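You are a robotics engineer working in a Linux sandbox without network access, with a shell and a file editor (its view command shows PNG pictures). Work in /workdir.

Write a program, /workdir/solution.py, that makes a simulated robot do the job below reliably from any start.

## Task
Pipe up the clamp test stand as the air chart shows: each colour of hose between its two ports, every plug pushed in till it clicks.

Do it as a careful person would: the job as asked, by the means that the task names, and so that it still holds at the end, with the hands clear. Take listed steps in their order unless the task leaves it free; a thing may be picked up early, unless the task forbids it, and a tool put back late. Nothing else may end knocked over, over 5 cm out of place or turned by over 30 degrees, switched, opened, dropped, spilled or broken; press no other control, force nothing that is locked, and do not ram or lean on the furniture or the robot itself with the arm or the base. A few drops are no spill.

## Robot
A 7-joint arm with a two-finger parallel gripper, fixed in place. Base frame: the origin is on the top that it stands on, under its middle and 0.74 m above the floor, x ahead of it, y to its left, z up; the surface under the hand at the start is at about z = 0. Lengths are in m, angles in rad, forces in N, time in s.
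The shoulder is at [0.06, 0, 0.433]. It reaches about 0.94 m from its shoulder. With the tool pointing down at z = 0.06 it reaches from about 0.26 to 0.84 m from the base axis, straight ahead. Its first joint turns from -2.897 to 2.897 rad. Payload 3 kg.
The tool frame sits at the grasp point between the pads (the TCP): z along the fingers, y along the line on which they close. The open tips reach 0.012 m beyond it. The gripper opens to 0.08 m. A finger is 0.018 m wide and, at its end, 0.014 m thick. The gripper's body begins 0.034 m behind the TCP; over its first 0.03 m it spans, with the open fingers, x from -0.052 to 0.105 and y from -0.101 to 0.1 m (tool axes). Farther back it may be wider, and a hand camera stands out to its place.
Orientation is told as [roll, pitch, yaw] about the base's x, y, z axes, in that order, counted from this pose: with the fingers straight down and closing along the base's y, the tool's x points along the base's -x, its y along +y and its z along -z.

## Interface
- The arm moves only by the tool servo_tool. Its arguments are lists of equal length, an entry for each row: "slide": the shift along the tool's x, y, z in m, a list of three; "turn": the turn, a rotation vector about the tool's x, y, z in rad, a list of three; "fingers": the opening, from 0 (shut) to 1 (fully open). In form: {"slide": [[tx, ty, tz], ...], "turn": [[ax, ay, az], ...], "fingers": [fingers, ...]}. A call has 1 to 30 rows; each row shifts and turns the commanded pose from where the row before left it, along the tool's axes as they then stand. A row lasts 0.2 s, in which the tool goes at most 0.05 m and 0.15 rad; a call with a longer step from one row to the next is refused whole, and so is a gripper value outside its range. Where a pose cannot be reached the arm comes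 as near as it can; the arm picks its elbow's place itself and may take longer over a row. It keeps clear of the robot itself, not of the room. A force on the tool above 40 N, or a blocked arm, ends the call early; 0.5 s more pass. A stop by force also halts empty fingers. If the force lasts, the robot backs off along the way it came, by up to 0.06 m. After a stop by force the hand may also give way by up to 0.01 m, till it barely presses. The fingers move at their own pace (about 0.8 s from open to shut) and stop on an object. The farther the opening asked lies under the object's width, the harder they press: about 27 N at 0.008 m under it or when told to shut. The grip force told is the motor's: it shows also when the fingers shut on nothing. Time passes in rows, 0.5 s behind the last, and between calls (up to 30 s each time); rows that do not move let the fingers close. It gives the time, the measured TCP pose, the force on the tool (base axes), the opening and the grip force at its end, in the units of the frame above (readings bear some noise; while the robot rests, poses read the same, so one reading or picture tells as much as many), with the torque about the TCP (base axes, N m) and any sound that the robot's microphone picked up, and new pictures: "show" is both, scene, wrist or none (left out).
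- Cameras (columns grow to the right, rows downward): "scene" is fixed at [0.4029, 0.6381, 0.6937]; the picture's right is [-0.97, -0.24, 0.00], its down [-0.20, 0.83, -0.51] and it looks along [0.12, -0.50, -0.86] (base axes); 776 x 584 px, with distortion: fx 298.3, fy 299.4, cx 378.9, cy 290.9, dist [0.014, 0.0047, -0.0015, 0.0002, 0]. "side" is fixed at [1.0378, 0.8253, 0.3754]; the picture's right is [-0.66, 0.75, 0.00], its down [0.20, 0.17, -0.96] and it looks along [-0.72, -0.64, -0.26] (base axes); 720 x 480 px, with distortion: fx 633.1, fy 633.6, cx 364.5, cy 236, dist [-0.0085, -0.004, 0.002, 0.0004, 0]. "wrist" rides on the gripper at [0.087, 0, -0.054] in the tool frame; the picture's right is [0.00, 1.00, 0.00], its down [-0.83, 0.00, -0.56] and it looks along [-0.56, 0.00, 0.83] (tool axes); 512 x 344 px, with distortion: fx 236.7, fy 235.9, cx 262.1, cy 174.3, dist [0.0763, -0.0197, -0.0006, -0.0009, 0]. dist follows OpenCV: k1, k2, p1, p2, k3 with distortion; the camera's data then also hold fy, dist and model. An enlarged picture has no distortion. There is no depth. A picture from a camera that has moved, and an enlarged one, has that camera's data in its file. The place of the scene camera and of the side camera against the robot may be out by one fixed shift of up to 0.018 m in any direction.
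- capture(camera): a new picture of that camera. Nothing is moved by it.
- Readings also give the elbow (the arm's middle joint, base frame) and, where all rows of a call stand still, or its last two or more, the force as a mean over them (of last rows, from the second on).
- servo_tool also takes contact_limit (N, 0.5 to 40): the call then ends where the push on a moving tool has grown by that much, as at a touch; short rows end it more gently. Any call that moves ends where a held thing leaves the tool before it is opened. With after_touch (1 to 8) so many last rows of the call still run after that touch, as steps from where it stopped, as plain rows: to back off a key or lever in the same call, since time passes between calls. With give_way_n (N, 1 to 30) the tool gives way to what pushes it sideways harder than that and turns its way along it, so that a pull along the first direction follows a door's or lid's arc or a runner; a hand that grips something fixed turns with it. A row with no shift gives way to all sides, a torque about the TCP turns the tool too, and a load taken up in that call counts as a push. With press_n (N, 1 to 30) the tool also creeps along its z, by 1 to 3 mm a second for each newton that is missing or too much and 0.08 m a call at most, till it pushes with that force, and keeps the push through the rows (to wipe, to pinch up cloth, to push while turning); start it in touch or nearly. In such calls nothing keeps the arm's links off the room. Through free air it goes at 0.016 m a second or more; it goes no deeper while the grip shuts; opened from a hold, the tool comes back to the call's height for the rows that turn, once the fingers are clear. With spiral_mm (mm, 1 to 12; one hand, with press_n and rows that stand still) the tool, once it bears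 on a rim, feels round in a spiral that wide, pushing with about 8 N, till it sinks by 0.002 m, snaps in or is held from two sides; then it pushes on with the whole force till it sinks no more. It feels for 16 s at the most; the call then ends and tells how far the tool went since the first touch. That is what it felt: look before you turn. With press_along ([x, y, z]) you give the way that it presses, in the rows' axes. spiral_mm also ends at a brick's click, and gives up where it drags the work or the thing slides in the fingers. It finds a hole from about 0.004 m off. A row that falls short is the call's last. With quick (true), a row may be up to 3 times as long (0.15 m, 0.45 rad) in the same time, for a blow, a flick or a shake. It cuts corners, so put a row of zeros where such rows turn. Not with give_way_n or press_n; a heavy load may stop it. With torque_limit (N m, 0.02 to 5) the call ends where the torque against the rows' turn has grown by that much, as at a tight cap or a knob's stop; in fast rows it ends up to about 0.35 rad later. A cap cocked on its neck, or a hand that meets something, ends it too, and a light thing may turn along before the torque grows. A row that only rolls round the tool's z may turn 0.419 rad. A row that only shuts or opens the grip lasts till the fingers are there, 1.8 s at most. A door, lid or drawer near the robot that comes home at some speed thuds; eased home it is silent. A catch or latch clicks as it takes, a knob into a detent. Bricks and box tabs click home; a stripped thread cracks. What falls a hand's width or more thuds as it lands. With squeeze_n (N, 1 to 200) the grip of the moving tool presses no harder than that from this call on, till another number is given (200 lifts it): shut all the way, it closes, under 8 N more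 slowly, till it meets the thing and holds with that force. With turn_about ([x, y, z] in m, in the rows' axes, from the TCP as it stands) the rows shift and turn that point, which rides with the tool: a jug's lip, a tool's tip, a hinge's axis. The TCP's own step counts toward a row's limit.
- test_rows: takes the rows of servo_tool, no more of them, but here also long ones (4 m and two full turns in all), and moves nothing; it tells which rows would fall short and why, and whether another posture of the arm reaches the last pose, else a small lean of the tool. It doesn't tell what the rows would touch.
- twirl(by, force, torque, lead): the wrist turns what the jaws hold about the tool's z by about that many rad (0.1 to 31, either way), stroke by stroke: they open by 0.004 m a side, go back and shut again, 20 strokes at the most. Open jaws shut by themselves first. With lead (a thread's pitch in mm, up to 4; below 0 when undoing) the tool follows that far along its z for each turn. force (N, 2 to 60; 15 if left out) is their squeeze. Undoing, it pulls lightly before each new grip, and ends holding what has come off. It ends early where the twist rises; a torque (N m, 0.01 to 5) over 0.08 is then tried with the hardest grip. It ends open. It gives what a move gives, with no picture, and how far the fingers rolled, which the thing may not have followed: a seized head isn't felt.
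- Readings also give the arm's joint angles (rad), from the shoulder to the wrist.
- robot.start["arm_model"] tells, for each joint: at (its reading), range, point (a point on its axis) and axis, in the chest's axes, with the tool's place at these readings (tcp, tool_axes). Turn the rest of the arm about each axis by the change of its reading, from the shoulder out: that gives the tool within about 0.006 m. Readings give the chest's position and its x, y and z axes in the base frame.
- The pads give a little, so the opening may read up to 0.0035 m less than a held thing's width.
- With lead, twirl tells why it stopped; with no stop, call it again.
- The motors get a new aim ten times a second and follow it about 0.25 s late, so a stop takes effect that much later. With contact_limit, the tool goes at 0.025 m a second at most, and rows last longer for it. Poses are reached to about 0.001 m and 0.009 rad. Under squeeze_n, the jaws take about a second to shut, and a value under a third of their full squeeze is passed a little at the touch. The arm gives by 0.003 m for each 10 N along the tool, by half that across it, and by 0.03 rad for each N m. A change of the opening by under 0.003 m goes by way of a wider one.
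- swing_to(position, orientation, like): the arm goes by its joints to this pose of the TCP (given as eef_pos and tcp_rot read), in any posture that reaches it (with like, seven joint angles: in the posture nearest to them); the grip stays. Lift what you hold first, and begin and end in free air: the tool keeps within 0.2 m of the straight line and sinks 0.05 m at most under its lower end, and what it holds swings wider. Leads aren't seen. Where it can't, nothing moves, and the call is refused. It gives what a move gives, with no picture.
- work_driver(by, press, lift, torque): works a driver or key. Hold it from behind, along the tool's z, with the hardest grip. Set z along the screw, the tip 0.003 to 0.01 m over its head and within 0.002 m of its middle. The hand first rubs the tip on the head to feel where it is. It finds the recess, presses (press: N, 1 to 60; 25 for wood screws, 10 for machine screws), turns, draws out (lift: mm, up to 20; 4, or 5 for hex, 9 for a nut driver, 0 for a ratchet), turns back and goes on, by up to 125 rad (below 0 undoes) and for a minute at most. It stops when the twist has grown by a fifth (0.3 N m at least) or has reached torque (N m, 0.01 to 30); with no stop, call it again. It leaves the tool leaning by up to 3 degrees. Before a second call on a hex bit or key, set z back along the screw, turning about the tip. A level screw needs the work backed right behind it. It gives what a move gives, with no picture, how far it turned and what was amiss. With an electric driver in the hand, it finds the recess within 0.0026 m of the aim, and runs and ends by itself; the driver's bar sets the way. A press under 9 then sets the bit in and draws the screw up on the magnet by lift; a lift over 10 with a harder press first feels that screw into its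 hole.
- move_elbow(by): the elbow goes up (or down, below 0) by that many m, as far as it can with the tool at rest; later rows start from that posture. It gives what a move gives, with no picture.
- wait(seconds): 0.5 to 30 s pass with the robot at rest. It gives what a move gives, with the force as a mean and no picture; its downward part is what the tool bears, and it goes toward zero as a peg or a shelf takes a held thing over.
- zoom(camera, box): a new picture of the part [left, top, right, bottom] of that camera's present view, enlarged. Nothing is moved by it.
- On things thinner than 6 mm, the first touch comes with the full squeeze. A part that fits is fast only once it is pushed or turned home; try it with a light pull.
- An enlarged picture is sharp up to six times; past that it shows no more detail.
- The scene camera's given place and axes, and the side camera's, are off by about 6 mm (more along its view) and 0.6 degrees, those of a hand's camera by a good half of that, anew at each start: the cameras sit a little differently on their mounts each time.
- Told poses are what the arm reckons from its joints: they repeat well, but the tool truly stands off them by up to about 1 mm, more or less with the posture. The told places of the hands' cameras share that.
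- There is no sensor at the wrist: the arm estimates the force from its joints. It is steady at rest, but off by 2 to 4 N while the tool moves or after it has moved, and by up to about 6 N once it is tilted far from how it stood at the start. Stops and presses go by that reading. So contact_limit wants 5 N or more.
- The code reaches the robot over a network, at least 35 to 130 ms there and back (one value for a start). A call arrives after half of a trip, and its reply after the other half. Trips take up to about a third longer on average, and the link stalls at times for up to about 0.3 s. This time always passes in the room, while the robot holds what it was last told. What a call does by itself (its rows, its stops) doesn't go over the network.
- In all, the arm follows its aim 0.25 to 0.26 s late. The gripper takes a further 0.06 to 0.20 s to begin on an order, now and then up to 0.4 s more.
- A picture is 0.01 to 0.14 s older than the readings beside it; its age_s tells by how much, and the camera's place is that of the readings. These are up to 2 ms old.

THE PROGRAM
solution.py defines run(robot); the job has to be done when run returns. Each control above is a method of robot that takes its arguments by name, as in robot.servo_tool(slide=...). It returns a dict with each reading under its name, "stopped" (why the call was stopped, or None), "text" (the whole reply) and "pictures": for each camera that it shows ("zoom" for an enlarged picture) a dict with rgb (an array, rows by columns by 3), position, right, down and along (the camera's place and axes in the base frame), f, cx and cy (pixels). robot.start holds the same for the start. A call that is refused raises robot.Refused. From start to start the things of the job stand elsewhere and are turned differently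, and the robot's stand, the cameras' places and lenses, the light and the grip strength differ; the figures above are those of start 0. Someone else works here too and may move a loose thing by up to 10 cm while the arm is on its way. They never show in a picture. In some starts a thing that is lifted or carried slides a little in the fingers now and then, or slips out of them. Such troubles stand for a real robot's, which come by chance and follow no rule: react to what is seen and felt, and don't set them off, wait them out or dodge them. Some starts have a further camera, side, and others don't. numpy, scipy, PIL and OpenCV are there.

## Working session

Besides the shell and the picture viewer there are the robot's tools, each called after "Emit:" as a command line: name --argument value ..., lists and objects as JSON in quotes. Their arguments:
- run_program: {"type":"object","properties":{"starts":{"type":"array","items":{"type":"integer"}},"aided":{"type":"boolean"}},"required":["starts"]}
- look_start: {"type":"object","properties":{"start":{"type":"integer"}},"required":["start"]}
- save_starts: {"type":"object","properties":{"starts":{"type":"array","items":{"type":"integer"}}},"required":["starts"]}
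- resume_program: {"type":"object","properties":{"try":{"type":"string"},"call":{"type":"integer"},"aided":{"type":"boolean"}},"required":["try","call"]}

Start 0 reads:
time_s: 0.0
eef_pos: [0.3383, 0.3509, 0.3541]
tcp_rot: [0.002, 0.0, 0.0]
ft_force: [0.0, 0.0, 0.0]
wrist_torque: [0.0, 0.0, 0.0]
grip_width: 0.08
finger_force: 0.0
joint angles: [0.852, -0.194, 0.047, 2.503, 0.012, 0.831, 0.892]
elbow: [0.07, 0.0181, 0.7589]
chest position: [0.0, 0.0002, 0.4329]
chest axes: [[1.0, 0.0, 0.0], [0.0, 1.0, 0.0], [0.0, 0.0, 1.0]]
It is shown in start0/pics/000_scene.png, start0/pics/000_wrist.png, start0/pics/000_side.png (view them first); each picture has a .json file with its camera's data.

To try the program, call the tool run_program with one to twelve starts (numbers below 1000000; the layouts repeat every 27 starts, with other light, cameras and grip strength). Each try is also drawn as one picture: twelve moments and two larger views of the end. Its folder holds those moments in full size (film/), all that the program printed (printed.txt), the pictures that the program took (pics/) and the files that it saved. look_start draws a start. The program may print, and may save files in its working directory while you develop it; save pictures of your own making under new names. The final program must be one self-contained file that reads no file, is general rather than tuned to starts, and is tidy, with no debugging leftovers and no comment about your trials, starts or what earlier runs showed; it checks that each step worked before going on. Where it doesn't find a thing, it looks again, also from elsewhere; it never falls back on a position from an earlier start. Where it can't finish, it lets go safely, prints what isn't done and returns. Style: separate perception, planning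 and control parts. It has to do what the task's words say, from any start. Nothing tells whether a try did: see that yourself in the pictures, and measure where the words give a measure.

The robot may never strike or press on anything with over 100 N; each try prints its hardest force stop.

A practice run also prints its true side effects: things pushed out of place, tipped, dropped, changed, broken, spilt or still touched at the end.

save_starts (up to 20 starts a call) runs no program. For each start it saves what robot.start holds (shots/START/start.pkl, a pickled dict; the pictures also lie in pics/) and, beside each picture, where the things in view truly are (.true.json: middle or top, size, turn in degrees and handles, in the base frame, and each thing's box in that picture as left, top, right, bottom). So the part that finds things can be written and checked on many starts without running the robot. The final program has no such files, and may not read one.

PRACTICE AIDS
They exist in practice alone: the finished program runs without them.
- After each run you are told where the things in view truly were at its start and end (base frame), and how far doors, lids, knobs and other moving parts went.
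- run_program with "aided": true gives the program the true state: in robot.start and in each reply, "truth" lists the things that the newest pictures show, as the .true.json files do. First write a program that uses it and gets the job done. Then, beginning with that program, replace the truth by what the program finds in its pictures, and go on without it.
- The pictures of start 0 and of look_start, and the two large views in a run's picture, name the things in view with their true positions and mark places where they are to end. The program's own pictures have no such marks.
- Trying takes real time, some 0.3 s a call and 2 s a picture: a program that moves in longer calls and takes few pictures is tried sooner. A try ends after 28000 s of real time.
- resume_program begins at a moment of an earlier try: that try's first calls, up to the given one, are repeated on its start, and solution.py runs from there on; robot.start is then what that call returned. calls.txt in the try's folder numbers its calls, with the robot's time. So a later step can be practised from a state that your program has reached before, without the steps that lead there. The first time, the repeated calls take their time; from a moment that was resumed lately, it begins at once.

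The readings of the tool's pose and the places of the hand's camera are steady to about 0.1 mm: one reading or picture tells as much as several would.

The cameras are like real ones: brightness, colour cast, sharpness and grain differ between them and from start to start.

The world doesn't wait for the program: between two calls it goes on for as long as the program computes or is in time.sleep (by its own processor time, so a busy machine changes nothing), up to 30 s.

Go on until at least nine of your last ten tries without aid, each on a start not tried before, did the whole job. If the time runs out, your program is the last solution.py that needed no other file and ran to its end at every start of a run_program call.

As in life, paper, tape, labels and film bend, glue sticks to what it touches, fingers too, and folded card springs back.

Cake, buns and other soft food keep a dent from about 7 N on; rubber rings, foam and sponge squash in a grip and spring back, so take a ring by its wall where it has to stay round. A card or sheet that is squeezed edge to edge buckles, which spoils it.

```bash
cd /workdir; ls -laR . | head -50; cat start0/pics/*.json; nproc; python3 -c "import cv2, scipy, numpy; print(cv2.__version__, scipy.__version__, numpy.__version__)"
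```

```text
.:
total 16
drwxr-xr-x  4 agent agent 4096 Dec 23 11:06 .
drwxr-xr-x 22 root  root  4096 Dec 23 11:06 ..
drwxr-xr-x  2 agent agent 4096 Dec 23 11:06 pics
drwxr-xr-x  3 agent agent 4096 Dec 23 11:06 start0

./pics:
total 8
drwxr-xr-x 2 agent agent 4096 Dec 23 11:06 .
drwxr-xr-x 4 agent agent 4096 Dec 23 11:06 ..

./start0:
total 12
drwxr-xr-x 3 agent agent 4096 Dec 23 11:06 .
drwxr-xr-x 4 agent agent 4096 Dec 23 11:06 ..
drwxr-xr-x 2 agent agent 4096 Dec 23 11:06 pics

./start0/pics:
total 1448
drwxr-xr-x 2 agent agent   4096 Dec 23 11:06 .
drwxr-xr-x 3 agent agent   4096 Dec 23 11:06 ..
-rw-r--r-- 1 agent agent    275 Jan  1  1970 000_scene.json
-rw-r--r-- 1 agent agent 660574 Jan  1  1970 000_scene.png
-rw-r--r-- 1 agent agent    274 Jan  1  1970 000_side.json
-rw-r--r-- 1 agent agent 526711 Jan  1  1970 000_side.png
-rw-r--r-- 1 agent agent    276 Jan  1  1970 000_wrist.json
-rw-r--r-- 1 agent agent 267030 Jan  1  1970 000_wrist.png
{"position": [0.4029, 0.6381, 0.6937], "right": [-0.9717, -0.2361, 0.0], "down": [-0.2027, 0.8345, -0.5123], "along": [0.121, -0.4978, -0.8588], "f": 298.3, "cx": 378.9, "cy": 290.9, "fy": 299.4, "dist": [0.014, 0.0047, -0.0015, 0.0002, 0], "model": "radial", "age_s": 0.103}{"position": [1.0378, 0.8253, 0.3754], "right": [-0.6637, 0.748, 0.0], "down": [0.1966, 0.1744, -0.9648], "along": [-0.7217, -0.6404, -0.2628], "f": 633.1, "cx": 364.5, "cy": 236.0, "fy": 633.6, "dist": [-0.0085, -0.004, 0.002, 0.0004, 0], "model": "radial", "age_s": 0.127}{"position": [0.2517, 0.351, 0.4074], "right": [0.0013, 1.0, -0.0004], "down": [0.8267, -0.0008, 0.5628], "along": [0.5628, -0.0011, -0.8267], "f": 236.7, "cx": 262.1, "cy": 174.3, "fy": 235.9, "dist": [0.0763, -0.0197, -0.0006, -0.0009, 0], "model": "radial", "age_s": 0.019}2
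4.12.0 1.16.1 2.3.5
```

View /workdir/start0/pics/000_scene.png

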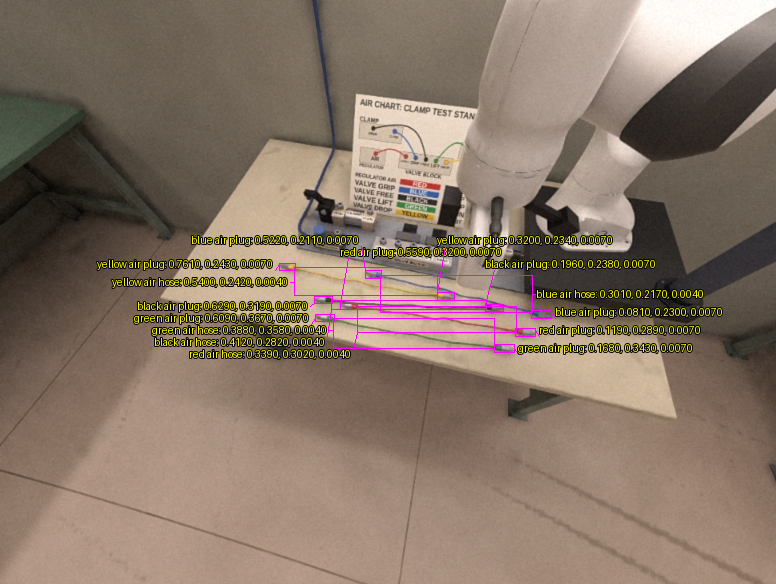

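View /workdir/start0/pics/000_wrist.png

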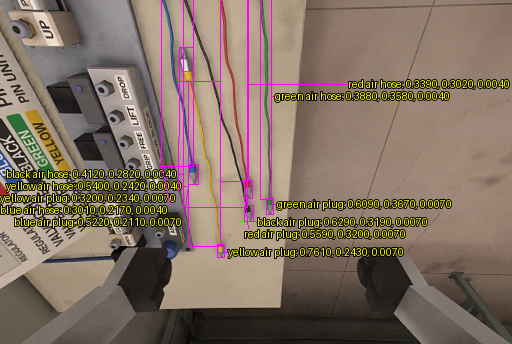

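View /workdir/start0/pics/000_side.png

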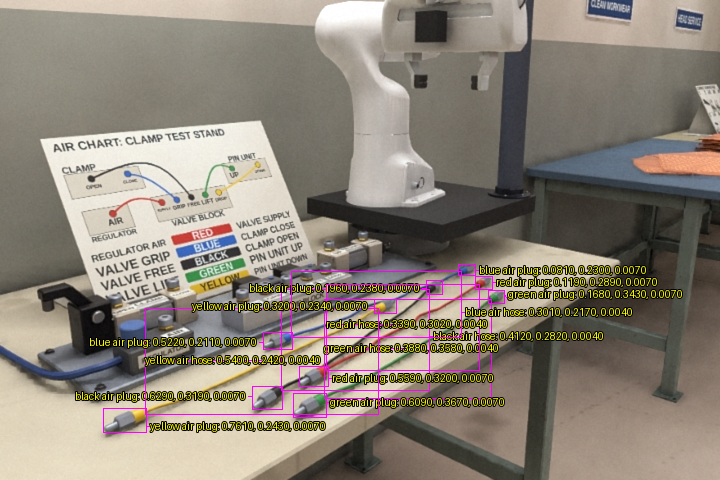

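Emit:
save_starts --starts '[0,1,2,3,4,5,6,7,8,9,10,11,12,13,14,15,16,17,18,19]'

```text
shots/0: start.pkl, pics/000_scene.true.json, pics/000_wrist.true.json, pics/000_side.true.json
shots/1: start.pkl, pics/000_scene.true.json, pics/000_wrist.true.json, pics/000_side.true.json
shots/2: start.pkl, pics/000_scene.true.json, pics/000_wrist.true.json, pics/000_side.true.json
shots/3: start.pkl, pics/000_scene.true.json, pics/000_wrist.true.json, pics/000_side.true.json
shots/4: start.pkl, pics/000_scene.true.json, pics/000_wrist.true.json, pics/000_side.true.json
shots/5: start.pkl, pics/000_scene.true.json, pics/000_wrist.true.json, pics/000_side.true.json
shots/6: start.pkl, pics/000_scene.true.json, pics/000_wrist.true.json, pics/000_side.true.json
shots/7: start.pkl, pics/000_scene.true.json, pics/000_wrist.true.json, pics/000_side.true.json
shots/8: start.pkl, pics/000_scene.true.json, pics/000_wrist.true.json, pics/000_side.true.json
shots/9: start.pkl, pics/000_scene.true.json, pics/000_wrist.true.json, pics/000_side.true.json
shots/10: start.pkl, pics/000_scene.true.json, pics/000_wrist.true.json, pics/000_side.true.json
shots/11: start.pkl, pics/000_scene.true.json, pics/000_wrist.true.json, pics/000_side.true.json
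shots/12: start.pkl, pics/000_scene.true.json, pics/000_wrist.true.json, pics/000_side.true.json
shots/13: start.pkl, pics/000_scene.true.json, pics/000_wrist.true.json, pics/000_side.true.json
shots/14: start.pkl, pics/000_scene.true.json, pics/000_wrist.true.json, pics/000_side.true.json
shots/15: start.pkl, pics/000_scene.true.json, pics/000_wrist.true.json, pics/000_side.true.json
shots/16: start.pkl, pics/000_scene.true.json, pics/000_wrist.true.json, pics/000_side.true.json
shots/17: start.pkl, pics/000_scene.true.json, pics/000_wrist.true.json, pics/000_side.true.json
shots/18: start.pkl, pics/000_scene.true.json, pics/000_wrist.true.json, pics/000_side.true.json
shots/19: start.pkl, pics/000_scene.true.json, pics/000_wrist.true.json, pics/000_side.true.json
```

```bash
cd /workdir; ls -R shots/0; for f in shots/0/pics/*.true.json; do echo $f; python3 -c "
import json,sys
d=json.load(open('$f'))
if isinstance(d,dict):
    for k,v in d.items():
        if isinstance(v,list):
            print(k)
            for x in v: print('  ',x)
        else: print(k,v)
else:
    for x in d: print(x)
"; done; python3 -c "
import pickle
d=pickle.load(open('shots/0/start.pkl','rb'))
for k,v in d.items():
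    if k!='pictures': print(k,v)
for k,v in d['pictures'].items(): print(k,{a:(b if a!='rgb' else b.shape) for a,b in v.items()})
"
```

```text
shots/0:
pics
start.pkl

shots/0/pics:
000_scene.json
000_scene.png
000_scene.true.json
000_side.json
000_side.png
000_side.true.json
000_wrist.json
000_wrist.png
000_wrist.true.json
shots/0/pics/000_scene.true.json
time_s 0.0
things
   {'name': 'green air hose', 'centre': [0.388, 0.358, 0.004], 'corners': [[0.588, 0.366, 0.007], [0.189, 0.344, 0.007], [0.189, 0.344, 0.007], [0.588, 0.366, 0.007]], 'top_z': 0.007, 'box': [333, 318, 494, 348]}
   {'name': 'green air plug', 'centre': [0.609, 0.367, 0.007], 'size': [0.014, 0.016, 0.045], 'yaw': -87.0, 'tilt': 90, 'foot_top_z': [-0.003, 0.017], 'box': [315, 314, 334, 321]}
   {'name': 'green air plug', 'centre': [0.168, 0.343, 0.007], 'size': [0.014, 0.016, 0.045], 'yaw': -87.0, 'tilt': 90, 'foot_top_z': [-0.003, 0.017], 'box': [494, 344, 514, 352]}
   {'name': 'black air hose', 'centre': [0.412, 0.282, 0.004], 'corners': [[0.609, 0.316, 0.007], [0.216, 0.242, 0.007], [0.216, 0.242, 0.007], [0.609, 0.316, 0.007]], 'top_z': 0.007, 'box': [331, 300, 486, 309]}
   {'name': 'black air plug', 'centre': [0.629, 0.319, 0.007], 'size': [0.014, 0.016, 0.045], 'yaw': -80.0, 'tilt': 90, 'foot_top_z': [-0.003, 0.017], 'box': [314, 296, 332, 303]}
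   {'name': 'black air plug', 'centre': [0.196, 0.238, 0.007], 'size': [0.014, 0.016, 0.045], 'yaw': -79.0, 'tilt': 90, 'foot_top_z': [-0.003, 0.017], 'box': [485, 304, 503, 311]}
   {'name': 'red air hose', 'centre': [0.339, 0.302, 0.004], 'corners': [[0.539, 0.319, 0.007], [0.14, 0.29, 0.007], [0.14, 0.29, 0.007], [0.539, 0.319, 0.007]], 'top_z': 0.007, 'box': [357, 306, 516, 332]}
   {'name': 'red air plug', 'centre': [0.559, 0.32, 0.007], 'size': [0.014, 0.016, 0.045], 'yaw': -85.0, 'tilt': 90, 'foot_top_z': [-0.003, 0.017], 'box': [340, 303, 357, 309]}
   {'name': 'red air plug', 'centre': [0.119, 0.289, 0.007], 'size': [0.014, 0.016, 0.045], 'yaw': -86.0, 'tilt': 90, 'foot_top_z': [-0.003, 0.017], 'box': [515, 328, 535, 336]}
   {'name': 'yellow air hose', 'centre': [0.54, 0.242, 0.004], 'corners': [[0.74, 0.243, 0.007], [0.34, 0.234, 0.007], [0.34, 0.234, 0.007], [0.74, 0.243, 0.007]], 'top_z': 0.007, 'box': [294, 267, 437, 295]}
   {'name': 'yellow air plug', 'centre': [0.761, 0.243, 0.007], 'size': [0.014, 0.016, 0.045], 'yaw': -89.0, 'tilt': 90, 'foot_top_z': [-0.003, 0.017], 'box': [279, 263, 295, 270]}
   {'name': 'yellow air plug', 'centre': [0.32, 0.234, 0.007], 'size': [0.014, 0.016, 0.045], 'yaw': -88.0, 'tilt': 90, 'foot_top_z': [-0.003, 0.017], 'box': [437, 292, 454, 300]}
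   {'name': 'blue air hose', 'centre': [0.301, 0.217, 0.004], 'corners': [[0.101, 0.229, 0.007], [0.101, 0.229, 0.007], [0.501, 0.212, 0.007], [0.501, 0.212, 0.007]], 'top_z': 0.007, 'box': [380, 275, 532, 312]}
   {'name': 'blue air plug', 'centre': [0.522, 0.211, 0.007], 'size': [0.014, 0.016, 0.045], 'yaw': -92.0, 'tilt': 90, 'foot_top_z': [-0.003, 0.017], 'box': [365, 270, 381, 278]}
   {'name': 'blue air plug', 'centre': [0.081, 0.23, 0.007], 'size': [0.014, 0.016, 0.045], 'yaw': -93.0, 'tilt': 90, 'foot_top_z': [-0.003, 0.017], 'box': [531, 310, 551, 318]}
shots/0/pics/000_side.true.json
time_s 0.0
things
   {'name': 'green air hose', 'centre': [0.388, 0.358, 0.004], 'corners': [[0.588, 0.366, 0.007], [0.189, 0.344, 0.007], [0.189, 0.344, 0.007], [0.588, 0.366, 0.007]], 'top_z': 0.007, 'box': [324, 299, 491, 398]}
   {'name': 'green air plug', 'centre': [0.609, 0.367, 0.007], 'size': [0.014, 0.016, 0.045], 'yaw': -87.0, 'tilt': 90, 'foot_top_z': [-0.003, 0.017], 'box': [293, 393, 326, 417]}
   {'name': 'green air plug', 'centre': [0.168, 0.343, 0.007], 'size': [0.014, 0.016, 0.045], 'yaw': -87.0, 'tilt': 90, 'foot_top_z': [-0.003, 0.017], 'box': [488, 290, 504, 303]}
   {'name': 'black air hose', 'centre': [0.412, 0.282, 0.004], 'corners': [[0.609, 0.316, 0.007], [0.216, 0.242, 0.007], [0.216, 0.242, 0.007], [0.609, 0.316, 0.007]], 'top_z': 0.007, 'box': [281, 289, 429, 390]}
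   {'name': 'black air plug', 'centre': [0.629, 0.319, 0.007], 'size': [0.014, 0.016, 0.045], 'yaw': -80.0, 'tilt': 90, 'foot_top_z': [-0.003, 0.017], 'box': [252, 386, 282, 409]}
   {'name': 'black air plug', 'centre': [0.196, 0.238, 0.007], 'size': [0.014, 0.016, 0.045], 'yaw': -79.0, 'tilt': 90, 'foot_top_z': [-0.003, 0.017], 'box': [426, 280, 442, 294]}
   {'name': 'red air hose', 'centre': [0.339, 0.302, 0.004], 'corners': [[0.539, 0.319, 0.007], [0.14, 0.29, 0.007], [0.14, 0.29, 0.007], [0.539, 0.319, 0.007]], 'top_z': 0.007, 'box': [326, 284, 479, 370]}
   {'name': 'red air plug', 'centre': [0.559, 0.32, 0.007], 'size': [0.014, 0.016, 0.045], 'yaw': -85.0, 'tilt': 90, 'foot_top_z': [-0.003, 0.017], 'box': [299, 366, 328, 386]}
   {'name': 'red air plug', 'centre': [0.119, 0.289, 0.007], 'size': [0.014, 0.016, 0.045], 'yaw': -86.0, 'tilt': 90, 'foot_top_z': [-0.003, 0.017], 'box': [475, 276, 492, 289]}
   {'name': 'yellow air hose', 'centre': [0.54, 0.242, 0.004], 'corners': [[0.74, 0.243, 0.007], [0.34, 0.234, 0.007], [0.34, 0.234, 0.007], [0.74, 0.243, 0.007]], 'top_z': 0.007, 'box': [145, 308, 378, 414]}
   {'name': 'yellow air plug', 'centre': [0.761, 0.243, 0.007], 'size': [0.014, 0.016, 0.045], 'yaw': -89.0, 'tilt': 90, 'foot_top_z': [-0.003, 0.017], 'box': [103, 408, 146, 432]}
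   {'name': 'yellow air plug', 'centre': [0.32, 0.234, 0.007], 'size': [0.014, 0.016, 0.045], 'yaw': -88.0, 'tilt': 90, 'foot_top_z': [-0.003, 0.017], 'box': [374, 299, 396, 313]}
   {'name': 'blue air hose', 'centre': [0.301, 0.217, 0.004], 'corners': [[0.101, 0.229, 0.007], [0.101, 0.229, 0.007], [0.501, 0.212, 0.007], [0.501, 0.212, 0.007]], 'top_z': 0.007, 'box': [291, 271, 461, 337]}
   {'name': 'blue air plug', 'centre': [0.522, 0.211, 0.007], 'size': [0.014, 0.016, 0.045], 'yaw': -92.0, 'tilt': 90, 'foot_top_z': [-0.003, 0.017], 'box': [263, 332, 292, 349]}
   {'name': 'blue air plug', 'centre': [0.081, 0.23, 0.007], 'size': [0.014, 0.016, 0.045], 'yaw': -93.0, 'tilt': 90, 'foot_top_z': [-0.003, 0.017], 'box': [458, 264, 475, 275]}
shots/0/pics/000_wrist.true.json
time_s 0.0
things
   {'name': 'green air hose', 'centre': [0.388, 0.358, 0.004], 'corners': [[0.588, 0.366, 0.007], [0.189, 0.344, 0.007], [0.189, 0.344, 0.007], [0.588, 0.366, 0.007]], 'top_z': 0.007, 'box': [260, -1, 271, 199]}
   {'name': 'green air plug', 'centre': [0.609, 0.367, 0.007], 'size': [0.014, 0.016, 0.045], 'yaw': -87.0, 'tilt': 90, 'foot_top_z': [-0.003, 0.017], 'box': [266, 198, 273, 214]}
   {'name': 'green air plug', 'centre': [0.168, 0.343, 0.007], 'size': [0.014, 0.016, 0.045], 'yaw': -87.0, 'tilt': 90, 'foot_top_z': [-0.003, 0.017]}
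   {'name': 'black air hose', 'centre': [0.412, 0.282, 0.004], 'corners': [[0.609, 0.316, 0.007], [0.216, 0.242, 0.007], [0.216, 0.242, 0.007], [0.609, 0.316, 0.007]], 'top_z': 0.007, 'box': [183, -2, 247, 207]}
   {'name': 'black air plug', 'centre': [0.629, 0.319, 0.007], 'size': [0.014, 0.016, 0.045], 'yaw': -80.0, 'tilt': 90, 'foot_top_z': [-0.003, 0.017], 'box': [244, 205, 253, 221]}
   {'name': 'black air plug', 'centre': [0.196, 0.238, 0.007], 'size': [0.014, 0.016, 0.045], 'yaw': -79.0, 'tilt': 90, 'foot_top_z': [-0.003, 0.017]}
   {'name': 'red air hose', 'centre': [0.339, 0.302, 0.004], 'corners': [[0.539, 0.319, 0.007], [0.14, 0.29, 0.007], [0.14, 0.29, 0.007], [0.539, 0.319, 0.007]], 'top_z': 0.007, 'box': [220, -1, 248, 181]}
   {'name': 'red air plug', 'centre': [0.559, 0.32, 0.007], 'size': [0.014, 0.016, 0.045], 'yaw': -85.0, 'tilt': 90, 'foot_top_z': [-0.003, 0.017], 'box': [244, 180, 252, 198]}
   {'name': 'red air plug', 'centre': [0.119, 0.289, 0.007], 'size': [0.014, 0.016, 0.045], 'yaw': -86.0, 'tilt': 90, 'foot_top_z': [-0.003, 0.017]}
   {'name': 'yellow air hose', 'centre': [0.54, 0.242, 0.004], 'corners': [[0.74, 0.243, 0.007], [0.34, 0.234, 0.007], [0.34, 0.234, 0.007], [0.74, 0.243, 0.007]], 'top_z': 0.007, 'box': [188, 81, 220, 246]}
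   {'name': 'yellow air plug', 'centre': [0.761, 0.243, 0.007], 'size': [0.014, 0.016, 0.045], 'yaw': -89.0, 'tilt': 90, 'foot_top_z': [-0.003, 0.017], 'box': [217, 244, 224, 257]}
   {'name': 'yellow air plug', 'centre': [0.32, 0.234, 0.007], 'size': [0.014, 0.016, 0.045], 'yaw': -88.0, 'tilt': 90, 'foot_top_z': [-0.003, 0.017], 'box': [179, 47, 193, 81]}
   {'name': 'blue air hose', 'centre': [0.301, 0.217, 0.004], 'corners': [[0.101, 0.229, 0.007], [0.101, 0.229, 0.007], [0.501, 0.212, 0.007], [0.501, 0.212, 0.007]], 'top_z': 0.007, 'box': [161, -2, 193, 166]}
   {'name': 'blue air plug', 'centre': [0.522, 0.211, 0.007], 'size': [0.014, 0.016, 0.045], 'yaw': -92.0, 'tilt': 90, 'foot_top_z': [-0.003, 0.017], 'box': [188, 164, 198, 184]}
   {'name': 'blue air plug', 'centre': [0.081, 0.23, 0.007], 'size': [0.014, 0.016, 0.045], 'yaw': -93.0, 'tilt': 90, 'foot_top_z': [-0.003, 0.017]}
stopped None
text time_s: 0.0
eef_pos: [0.3383, 0.3509, 0.3541]
tcp_rot: [0.002, 0.0, 0.0]
ft_force: [0.0, 0.0, 0.0]
wrist_torque: [0.0, 0.0, 0.0]
grip_width: 0.08
finger_force: 0.0
joint angles: [0.852, -0.194, 0.047, 2.503, 0.012, 0.831, 0.892]
elbow: [0.07, 0.0181, 0.7589]
chest position: [0.0, 0.0002, 0.4329]
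chest axes: [[1.0, 0.0, 0.0], [0.0, 1.0, 0.0], [0.0, 0.0, 1.0]]
time_s 0.0
eef_pos [0.3383, 0.3509, 0.3541]
tcp_rot [0.002, 0.0, 0.0]
ft_force [0.0, 0.0, 0.0]
wrist_torque [0.0, 0.0, 0.0]
grip_width 0.08
finger_force 0.0
joint angles [0.852, -0.194, 0.047, 2.503, 0.012, 0.831, 0.892]
elbow [0.07, 0.0181, 0.7589]
chest position [0.0, 0.0002, 0.4329]
chest axes [[1.0, 0.0, 0.0], [0.0, 1.0, 0.0], [0.0, 0.0, 1.0]]
arm_model {'at': [0.85242, -0.19338, 0.04782, 2.5035, 0.01292, 0.83043, 0.89134], 'range': [[-2.86234, 2.86234], [-1.72788, 1.72788], [-2.86234, 2.86234], [0.10472, 3.03687], [-2.86234, 2.86234], [-0.57596, 3.12414], [-3.64774, 2.07694]], 'point': [[0.06, 0.0, 0.0], [0.06, 0.0, 0.0], [0.02, -0.0457, 0.3101], [0.0703, 0.0178, 0.326], [0.2828, 0.2823, 0.1282], [0.2828, 0.2823, 0.1282], [0.3382, 0.3508, 0.0212]], 'axis': [[0.0, 0.0, 1.0], [-0.7528, 0.6582, 0.0], [-0.1265, -0.1447, 0.9814], [-0.7829, 0.6221, -0.0092], [0.4645, 0.5746, -0.6739], [-0.7775, 0.6289, 0.0004], [0.0003, 0.001, -1.0]], 'slides': [False, False, False, False, False, False, False], 'tcp': [0.3382, 0.3509, -0.0788], 'tool_axes': [[-1.0, 0.0007, -0.0003], [0.0007, 1.0, 0.001], [0.0003, 0.001, -1.0]]}
scene {'position': array([0.4029, 0.6381, 0.6937]), 'right': array([-0.9717, -0.2361,  0.    ]), 'down': array([-0.2027,  0.8345, -0.5123]), 'along': array([ 0.121 , -0.4978, -0.8588]), 'f': 298.3, 'cx': 378.9, 'cy': 290.9, 'fy': 299.4, 'dist': array([ 0.014 ,  0.0047, -0.0015,  0.0002,  0.    ]), 'model': 'radial', 'age_s': 0.103, 'rgb': (584, 776, 3)}
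wrist {'position': array([0.2517, 0.351 , 0.4074]), 'right': array([ 1.3e-03,  1.0e+00, -4.0e-04]), 'down': array([ 8.267e-01, -8.000e-04,  5.628e-01]), 'along': array([ 0.5628, -0.0011, -0.8267]), 'f': 236.7, 'cx': 262.1, 'cy': 174.3, 'fy': 235.9, 'dist': array([ 0.0763, -0.0197, -0.0006, -0.0009,  0.    ]), 'model': 'radial', 'age_s': 0.019, 'rgb': (344, 512, 3)}
side {'position': array([1.0378, 0.8253, 0.3754]), 'right': array([-0.6637,  0.748 ,  0.    ]), 'down': array([ 0.1966,  0.1744, -0.9648]), 'along': array([-0.7217, -0.6404, -0.2628]), 'f': 633.1, 'cx': 364.5, 'cy': 236.0, 'fy': 633.6, 'dist': array([-0.0085, -0.004 ,  0.002 ,  0.0004,  0.    ]), 'model': 'radial', 'age_s': 0.127, 'rgb': (480, 720, 3)}
```

Emit:
save_starts --starts '[20,21,22,23,24,25,26,27,28,29,30,31,32,33,34,35,36,37,38,39]'

```text
shots/20: start.pkl, pics/000_scene.true.json, pics/000_wrist.true.json, pics/000_side.true.json
shots/21: start.pkl, pics/000_scene.true.json, pics/000_wrist.true.json, pics/000_side.true.json
shots/22: start.pkl, pics/000_scene.true.json, pics/000_wrist.true.json, pics/000_side.true.json
shots/23: start.pkl, pics/000_scene.true.json, pics/000_wrist.true.json, pics/000_side.true.json
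shots/24: start.pkl, pics/000_scene.true.json, pics/000_wrist.true.json, pics/000_side.true.json
shots/25: start.pkl, pics/000_scene.true.json, pics/000_wrist.true.json, pics/000_side.true.json
shots/26: start.pkl, pics/000_scene.true.json, pics/000_wrist.true.json, pics/000_side.true.json
shots/27: start.pkl, pics/000_scene.true.json, pics/000_wrist.true.json, pics/000_side.true.json
shots/28: start.pkl, pics/000_scene.true.json, pics/000_wrist.true.json, pics/000_side.true.json
shots/29: start.pkl, pics/000_scene.true.json, pics/000_wrist.true.json, pics/000_side.true.json
shots/30: start.pkl, pics/000_scene.true.json, pics/000_wrist.true.json, pics/000_side.true.json
shots/31: start.pkl, pics/000_scene.true.json, pics/000_wrist.true.json, pics/000_side.true.json
shots/32: start.pkl, pics/000_scene.true.json, pics/000_wrist.true.json, pics/000_side.true.json
shots/33: start.pkl, pics/000_scene.true.json, pics/000_wrist.true.json, pics/000_side.true.json
shots/34: start.pkl, pics/000_scene.true.json, pics/000_wrist.true.json, pics/000_side.true.json
shots/35: start.pkl, pics/000_scene.true.json, pics/000_wrist.true.json, pics/000_side.true.json
shots/36: start.pkl, pics/000_scene.true.json, pics/000_wrist.true.json, pics/000_side.true.json
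shots/37: start.pkl, pics/000_scene.true.json, pics/000_wrist.true.json, pics/000_side.true.json
shots/38: start.pkl, pics/000_scene.true.json, pics/000_wrist.true.json, pics/000_side.true.json
shots/39: start.pkl, pics/000_scene.true.json, pics/000_wrist.true.json, pics/000_side.true.json
```

```bash
cd /workdir; mkdir -p v; cat > sheet.py <<'E'
import pickle,sys,numpy as np,cv2
def sheet(ims,cols,w):
    o=[]
    for im in ims:
        h=int(im.shape[0]*w/im.shape[1]); o.append(cv2.resize(im,(w,h),interpolation=cv2.INTER_AREA))
    H=max(i.shape[0] for i in o)
    o=[np.pad(i,((0,H-i.shape[0]),(0,0),(0,0))) for i in o]
    while len(o)%cols:o.append(o[0]*0)
    return np.vstack([np.hstack(o[i:i+cols]) for i in range(0,len(o),cols)])
if __name__=='__main__':
  for cam in ['scene','side','wrist']:
    for k,rng in enumerate([range(0,9),range(9,18),range(18,27)]):
        ims=[]
        for s in rng:
            d=pickle.load(open(f'shots/{s}/start.pkl','rb'))
            if cam in d['pictures']:
                im=d['pictures'][cam]['rgb'][:,:,::-1].copy(); cv2.putText(im,str(s),(10,40),0,1.2,(0,255,255),2); ims.append(im)
        cv2.imwrite(f'v/{cam}{k}.png',sheet(ims,3,640))
E
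python3 sheet.py; python3 -c "
import pickle
for s in range(40):
    d=pickle.load(open(f'shots/{s}/start.pkl','rb'))
    p=d['pictures']
    print(s,d['eef_pos'],d['tcp_rot'],d['chest position'],[(k,v['rgb'].shape[:2],v['f'],list(map(float,v['position']))) for k,v in p.items()])
"
```

```text
0 [0.3383, 0.3509, 0.3541] [0.002, 0.0, 0.0] [0.0, 0.0002, 0.4329] [('scene', (584, 776), 298.3, [0.4029, 0.6381, 0.6937]), ('wrist', (344, 512), 236.7, [0.2517, 0.351, 0.4074]), ('side', (480, 720), 633.1, [1.0378, 0.8253, 0.3754])]
1 [0.4398, -0.026, 0.3325] [0.0, 0.0, 0.0] [0.0, -0.0002, 0.4332] [('scene', (584, 776), 341.0, [0.065, 0.6404, 0.5384]), ('wrist', (344, 512), 236.7, [0.3529, -0.0262, 0.3853]), ('side', (480, 720), 525.1, [-0.2876, 0.63, 0.4553])]
2 [0.36, 0.3259, 0.312] [0.0, 0.0, 0.0] [0.0002, 0.0, 0.4329] [('scene', (584, 776), 358.6, [0.0626, 0.4914, 0.5358]), ('wrist', (344, 512), 236.7, [0.2733, 0.3251, 0.3648]), ('side', (480, 720), 517.9, [1.2802, 0.3746, 0.4255])]
3 [0.4548, -0.0327, 0.2988] [0.0, 0.0, 0.0] [0.0002, 0.0001, 0.4331] [('scene', (584, 776), 299.9, [0.0655, 0.4933, 0.5373]), ('wrist', (344, 512), 236.7, [0.3683, -0.032, 0.3514]), ('side', (480, 720), 630.9, [-0.1913, 0.8153, 0.3806])]
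4 [0.4661, 0.3102, 0.3033] [0.0, 0.0, -0.002] [-0.0001, 0.0001, 0.4329] [('scene', (584, 776), 342.2, [0.0631, 0.6467, 0.6945]), ('wrist', (344, 512), 236.7, [0.3802, 0.3104, 0.3562]), ('side', (480, 720), 644.5, [1.5756, 0.6051, 0.5823])]
5 [0.4406, 0.1607, 0.2917] [0.0, 0.0, 0.0] [-0.0001, 0.0002, 0.4329] [('scene', (584, 776), 294.4, [0.0522, 0.6309, 0.7]), ('wrist', (344, 512), 236.7, [0.3538, 0.1604, 0.3448]), ('side', (480, 720), 576.3, [-0.2536, 0.5384, 0.5361])]
6 [0.277, 0.3943, 0.3391] [0.0, 0.0, -0.002] [0.0, 0.0, 0.433] [('scene', (584, 776), 400.5, [0.2237, 0.6317, 0.5394]), ('wrist', (344, 512), 236.7, [0.1905, 0.3939, 0.3919]), ('side', (480, 720), 633.8, [1.0111, 0.8524, 0.4407])]
7 [0.4591, 0.3206, 0.3156] [0.0, 0.0, 0.002] [0.0, 0.0001, 0.433] [('scene', (584, 776), 344.0, [0.0557, 0.6313, 0.7005]), ('wrist', (344, 512), 236.7, [0.3727, 0.3207, 0.3684]), ('side', (480, 720), 529.2, [1.2681, 0.3854, 0.4019])]
8 [0.5079, -0.0536, 0.3904] [0.0, 0.0, 0.0] [-0.0001, 0.0001, 0.4331] [('scene', (584, 776), 257.9, [0.3989, 0.4837, 0.5368]), ('wrist', (344, 512), 236.7, [0.4216, -0.0536, 0.4433]), ('side', (480, 720), 572.1, [1.2727, 0.5427, 0.3576])]
9 [0.3893, -0.0932, 0.3869] [0.0, 0.0, 0.002] [0.0001, -0.0001, 0.4332] [('scene', (584, 776), 297.5, [0.0623, 0.4868, 0.5387]), ('wrist', (344, 512), 236.7, [0.3026, -0.0931, 0.4399]), ('side', (480, 720), 576.9, [-0.16, 0.8405, 0.4295])]
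10 [0.478, 0.0821, 0.3454] [0.0, 0.001, 0.0] [-0.0001, -0.0001, 0.4329] [('scene', (584, 776), 344.8, [0.0646, 0.6382, 0.5394]), ('wrist', (344, 512), 236.7, [0.3916, 0.0824, 0.3984]), ('side', (480, 720), 540.9, [1.2279, 0.4511, 0.3923])]
11 [0.1715, 0.3328, 0.3674] [0.0, 0.002, -0.004] [-0.0001, -0.0, 0.4329] [('scene', (584, 776), 332.6, [0.0599, 0.6343, 0.6992]), ('wrist', (344, 512), 236.7, [0.0845, 0.3331, 0.4203]), ('side', (480, 720), 514.9, [1.2019, 0.579, 0.5258])]
12 [0.3499, 0.2875, 0.3859] [0.0, -0.001, 0.0] [-0.0001, -0.0002, 0.4331] [('scene', (584, 776), 322.9, [0.0632, 0.6368, 0.5393]), ('wrist', (344, 512), 236.7, [0.263, 0.2876, 0.4388]), ('side', (480, 720), 629.9, [1.0325, 0.8962, 0.4578])]
13 [0.3005, 0.3806, 0.332] [0.0, 0.0, 0.0] [-0.0, -0.0001, 0.4331] [('scene', (584, 776), 402.1, [0.0592, 0.634, 0.5391]), ('wrist', (344, 512), 236.7, [0.2142, 0.3801, 0.3849]), ('side', (480, 720), 524.9, [1.1389, 0.5849, 0.4295])]
14 [0.2698, 0.3399, 0.286] [-0.001, 0.0, 0.001] [-0.0, 0.0001, 0.433] [('scene', (584, 776), 322.0, [0.4015, 0.6331, 0.5374]), ('wrist', (344, 512), 236.7, [0.1827, 0.3396, 0.3392]), ('side', (480, 720), 644.5, [-0.1966, 0.7776, 0.4892])]
15 [0.2477, 0.396, 0.3799] [0.002, 0.0, -0.002] [-0.0001, 0.0001, 0.4329] [('scene', (584, 776), 336.8, [0.0626, 0.6357, 0.5398]), ('wrist', (344, 512), 236.7, [0.1612, 0.3965, 0.4327]), ('side', (480, 720), 545.6, [1.2992, 0.3917, 0.4491])]
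16 [0.4534, 0.2862, 0.3192] [0.0, 0.0, 0.0] [0.0001, 0.0001, 0.433] [('scene', (584, 776), 294.3, [0.0675, 0.6415, 0.5404]), ('wrist', (344, 512), 236.7, [0.3666, 0.2863, 0.3722]), ('side', (480, 720), 532.8, [-0.2428, 0.5884, 0.3853])]
17 [0.4811, 0.0617, 0.3697] [0.0, 0.002, -0.002] [-0.0002, -0.0, 0.4331] [('scene', (584, 776), 286.7, [0.2256, 0.4827, 0.5387]), ('wrist', (344, 512), 236.7, [0.3941, 0.0621, 0.423]), ('side', (480, 720), 638.0, [1.2612, 0.6738, 0.3375])]
18 [0.4792, -0.0762, 0.3394] [0.0, 0.0, -0.002] [0.0001, -0.0, 0.4332] [('scene', (584, 776), 287.6, [0.2323, 0.6385, 0.5372]), ('wrist', (344, 512), 236.7, [0.3921, -0.0757, 0.3923]), ('side', (480, 720), 644.5, [-0.4372, 0.8389, 0.6812])]
19 [0.2789, 0.4729, 0.367] [-0.002, 0.002, 0.0] [-0.0001, -0.0, 0.433] [('scene', (584, 776), 406.5, [0.3985, 0.6333, 0.5372]), ('wrist', (344, 512), 236.7, [0.1927, 0.4736, 0.4201]), ('side', (480, 720), 542.0, [1.2573, 0.3994, 0.4329])]
20 [0.4773, -0.0873, 0.3601] [0.0, 0.0, 0.0] [0.0001, -0.0001, 0.433] [('scene', (584, 776), 273.3, [0.062, 0.4882, 0.5374]), ('wrist', (344, 512), 236.7, [0.3912, -0.0876, 0.4129]), ('side', (480, 720), 537.2, [1.124, 0.6075, 0.3958])]
21 [0.2974, 0.3834, 0.2871] [0.0, 0.0, 0.002] [-0.0001, 0.0001, 0.4329] [('scene', (584, 776), 351.8, [0.0605, 0.6371, 0.5372]), ('wrist', (344, 512), 236.7, [0.2101, 0.3833, 0.34]), ('side', (480, 720), 644.5, [1.0646, 0.8744, 0.3674])]
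22 [0.4464, 0.2898, 0.3736] [0.0, 0.0, 0.0] [0.0, -0.0, 0.4331] [('scene', (584, 776), 334.1, [0.0615, 0.498, 0.6934]), ('wrist', (344, 512), 236.7, [0.3598, 0.29, 0.4266]), ('side', (480, 720), 500.7, [1.2451, 0.503, 0.4944])]
23 [0.3212, 0.4544, 0.3146] [-0.002, 0.0, 0.0] [-0.0001, 0.0, 0.4332] [('scene', (584, 776), 328.0, [0.0649, 0.6468, 0.5359]), ('wrist', (344, 512), 236.7, [0.2342, 0.4547, 0.3676]), ('side', (480, 720), 538.1, [1.1593, 0.6121, 0.4307])]
24 [0.5289, -0.035, 0.3282] [0.0, 0.0, 0.0] [-0.0001, 0.0, 0.4329] [('scene', (584, 776), 391.5, [0.4006, 0.6302, 0.541]), ('wrist', (344, 512), 236.7, [0.4418, -0.0345, 0.381]), ('side', (480, 720), 525.2, [1.1222, 0.5452, 0.5365])]
25 [0.4676, -0.0009, 0.3415] [0.0, -0.002, 0.004] [-0.0003, -0.0, 0.4329] [('scene', (584, 776), 293.6, [0.3959, 0.6389, 0.6934]), ('wrist', (344, 512), 236.7, [0.3813, -0.0008, 0.3945]), ('side', (480, 720), 644.5, [-0.5701, 0.8045, 0.5511])]
26 [0.547, 0.093, 0.358] [0.0, 0.002, -0.002] [-0.0, -0.0002, 0.433] [('scene', (584, 776), 318.5, [0.4068, 0.6326, 0.5392]), ('wrist', (344, 512), 236.7, [0.4609, 0.0934, 0.4112]), ('side', (480, 720), 644.5, [1.2726, 0.6771, 0.3683])]
27 [0.4783, 0.1899, 0.3402] [0.0, 0.002, 0.0] [-0.0, 0.0001, 0.433] [('scene', (584, 776), 310.8, [0.066, 0.4948, 0.5374]), ('wrist', (344, 512), 236.7, [0.392, 0.1898, 0.3933]), ('side', (480, 720), 644.5, [1.0735, 0.7799, 0.3812])]
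28 [0.4484, 0.3354, 0.3186] [0.0, 0.0, 0.0] [0.0001, -0.0, 0.433] [('scene', (584, 776), 354.4, [0.0573, 0.6394, 0.6941]), ('wrist', (344, 512), 236.7, [0.3609, 0.3353, 0.3714]), ('side', (480, 720), 540.7, [1.1799, 0.5302, 0.4091])]
29 [0.5119, 0.2262, 0.3089] [0.0, 0.0, 0.0] [0.0001, 0.0001, 0.433] [('scene', (584, 776), 324.1, [0.3972, 0.4929, 0.6916]), ('wrist', (344, 512), 236.7, [0.4258, 0.2259, 0.3618]), ('side', (480, 720), 587.2, [1.1593, 0.6489, 0.5097])]
30 [0.2486, 0.4316, 0.3578] [0.0, 0.0, 0.0] [0.0001, -0.0001, 0.4329] [('scene', (584, 776), 389.1, [0.3992, 0.6329, 0.5376]), ('wrist', (344, 512), 236.7, [0.1623, 0.432, 0.4107]), ('side', (480, 720), 593.7, [1.2588, 0.6134, 0.3575])]
31 [0.5109, -0.1036, 0.3726] [0.0, 0.0, 0.002] [-0.0001, 0.0001, 0.4331] [('scene', (584, 776), 308.4, [0.0605, 0.6336, 0.5404]), ('wrist', (344, 512), 236.7, [0.4237, -0.1033, 0.4254]), ('side', (480, 720), 505.6, [1.2552, 0.4919, 0.4792])]
32 [0.4838, -0.0332, 0.3133] [0.0, 0.0, 0.0] [0.0, -0.0, 0.433] [('scene', (584, 776), 374.2, [0.2272, 0.6333, 0.5388]), ('wrist', (344, 512), 236.7, [0.3974, -0.0339, 0.3663]), ('side', (480, 720), 553.6, [1.2386, 0.634, 0.3296])]
33 [0.4785, 0.0705, 0.3685] [0.002, -0.002, 0.002] [-0.0001, 0.0, 0.4331] [('scene', (584, 776), 346.6, [0.2301, 0.4925, 0.6938]), ('wrist', (344, 512), 236.7, [0.3911, 0.0706, 0.4212]), ('side', (480, 720), 559.5, [1.1747, 0.6254, 0.4661])]
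34 [0.4772, -0.0853, 0.2971] [0.0, 0.002, 0.002] [-0.0002, -0.0001, 0.4329] [('scene', (584, 776), 338.3, [0.0662, 0.6415, 0.539]), ('wrist', (344, 512), 236.7, [0.3905, -0.0855, 0.3503]), ('side', (480, 720), 540.4, [1.2754, 0.3977, 0.347])]
35 [0.4665, -0.044, 0.3301] [0.0, 0.0, 0.0] [0.0001, 0.0002, 0.4329] [('scene', (584, 776), 297.1, [0.2266, 0.6314, 0.5407]), ('wrist', (344, 512), 236.7, [0.3805, -0.0444, 0.3829]), ('side', (480, 720), 525.4, [-0.2161, 0.4645, 0.4986])]
36 [0.1311, 0.356, 0.3819] [0.0, 0.0, 0.0] [-0.0001, 0.0001, 0.4329] [('scene', (584, 776), 310.5, [0.0536, 0.6328, 0.698]), ('wrist', (344, 512), 236.7, [0.0442, 0.3561, 0.435]), ('side', (480, 720), 522.6, [1.2567, 0.4593, 0.4139])]
37 [0.4243, -0.0095, 0.3547] [0.0, 0.0, 0.002] [-0.0001, -0.0, 0.4329] [('scene', (584, 776), 338.9, [0.2275, 0.4893, 0.6942]), ('wrist', (344, 512), 236.7, [0.3381, -0.0096, 0.4077]), ('side', (480, 720), 526.9, [1.2014, 0.4998, 0.4493])]
38 [0.1973, 0.4376, 0.3449] [-0.004, -0.002, 0.009] [0.0, 0.0, 0.4328] [('scene', (584, 776), 353.8, [0.4003, 0.6374, 0.6939]), ('wrist', (344, 512), 236.7, [0.111, 0.437, 0.3979]), ('side', (480, 720), 525.2, [1.1495, 0.6652, 0.544])]
39 [0.4357, 0.2133, 0.3469] [0.0, 0.0, 0.0] [0.0, 0.0002, 0.433] [('scene', (584, 776), 391.9, [0.4044, 0.6373, 0.6945]), ('wrist', (344, 512), 236.7, [0.3495, 0.2135, 0.3994]), ('side', (480, 720), 596.6, [1.1621, 0.6474, 0.5475])]
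```

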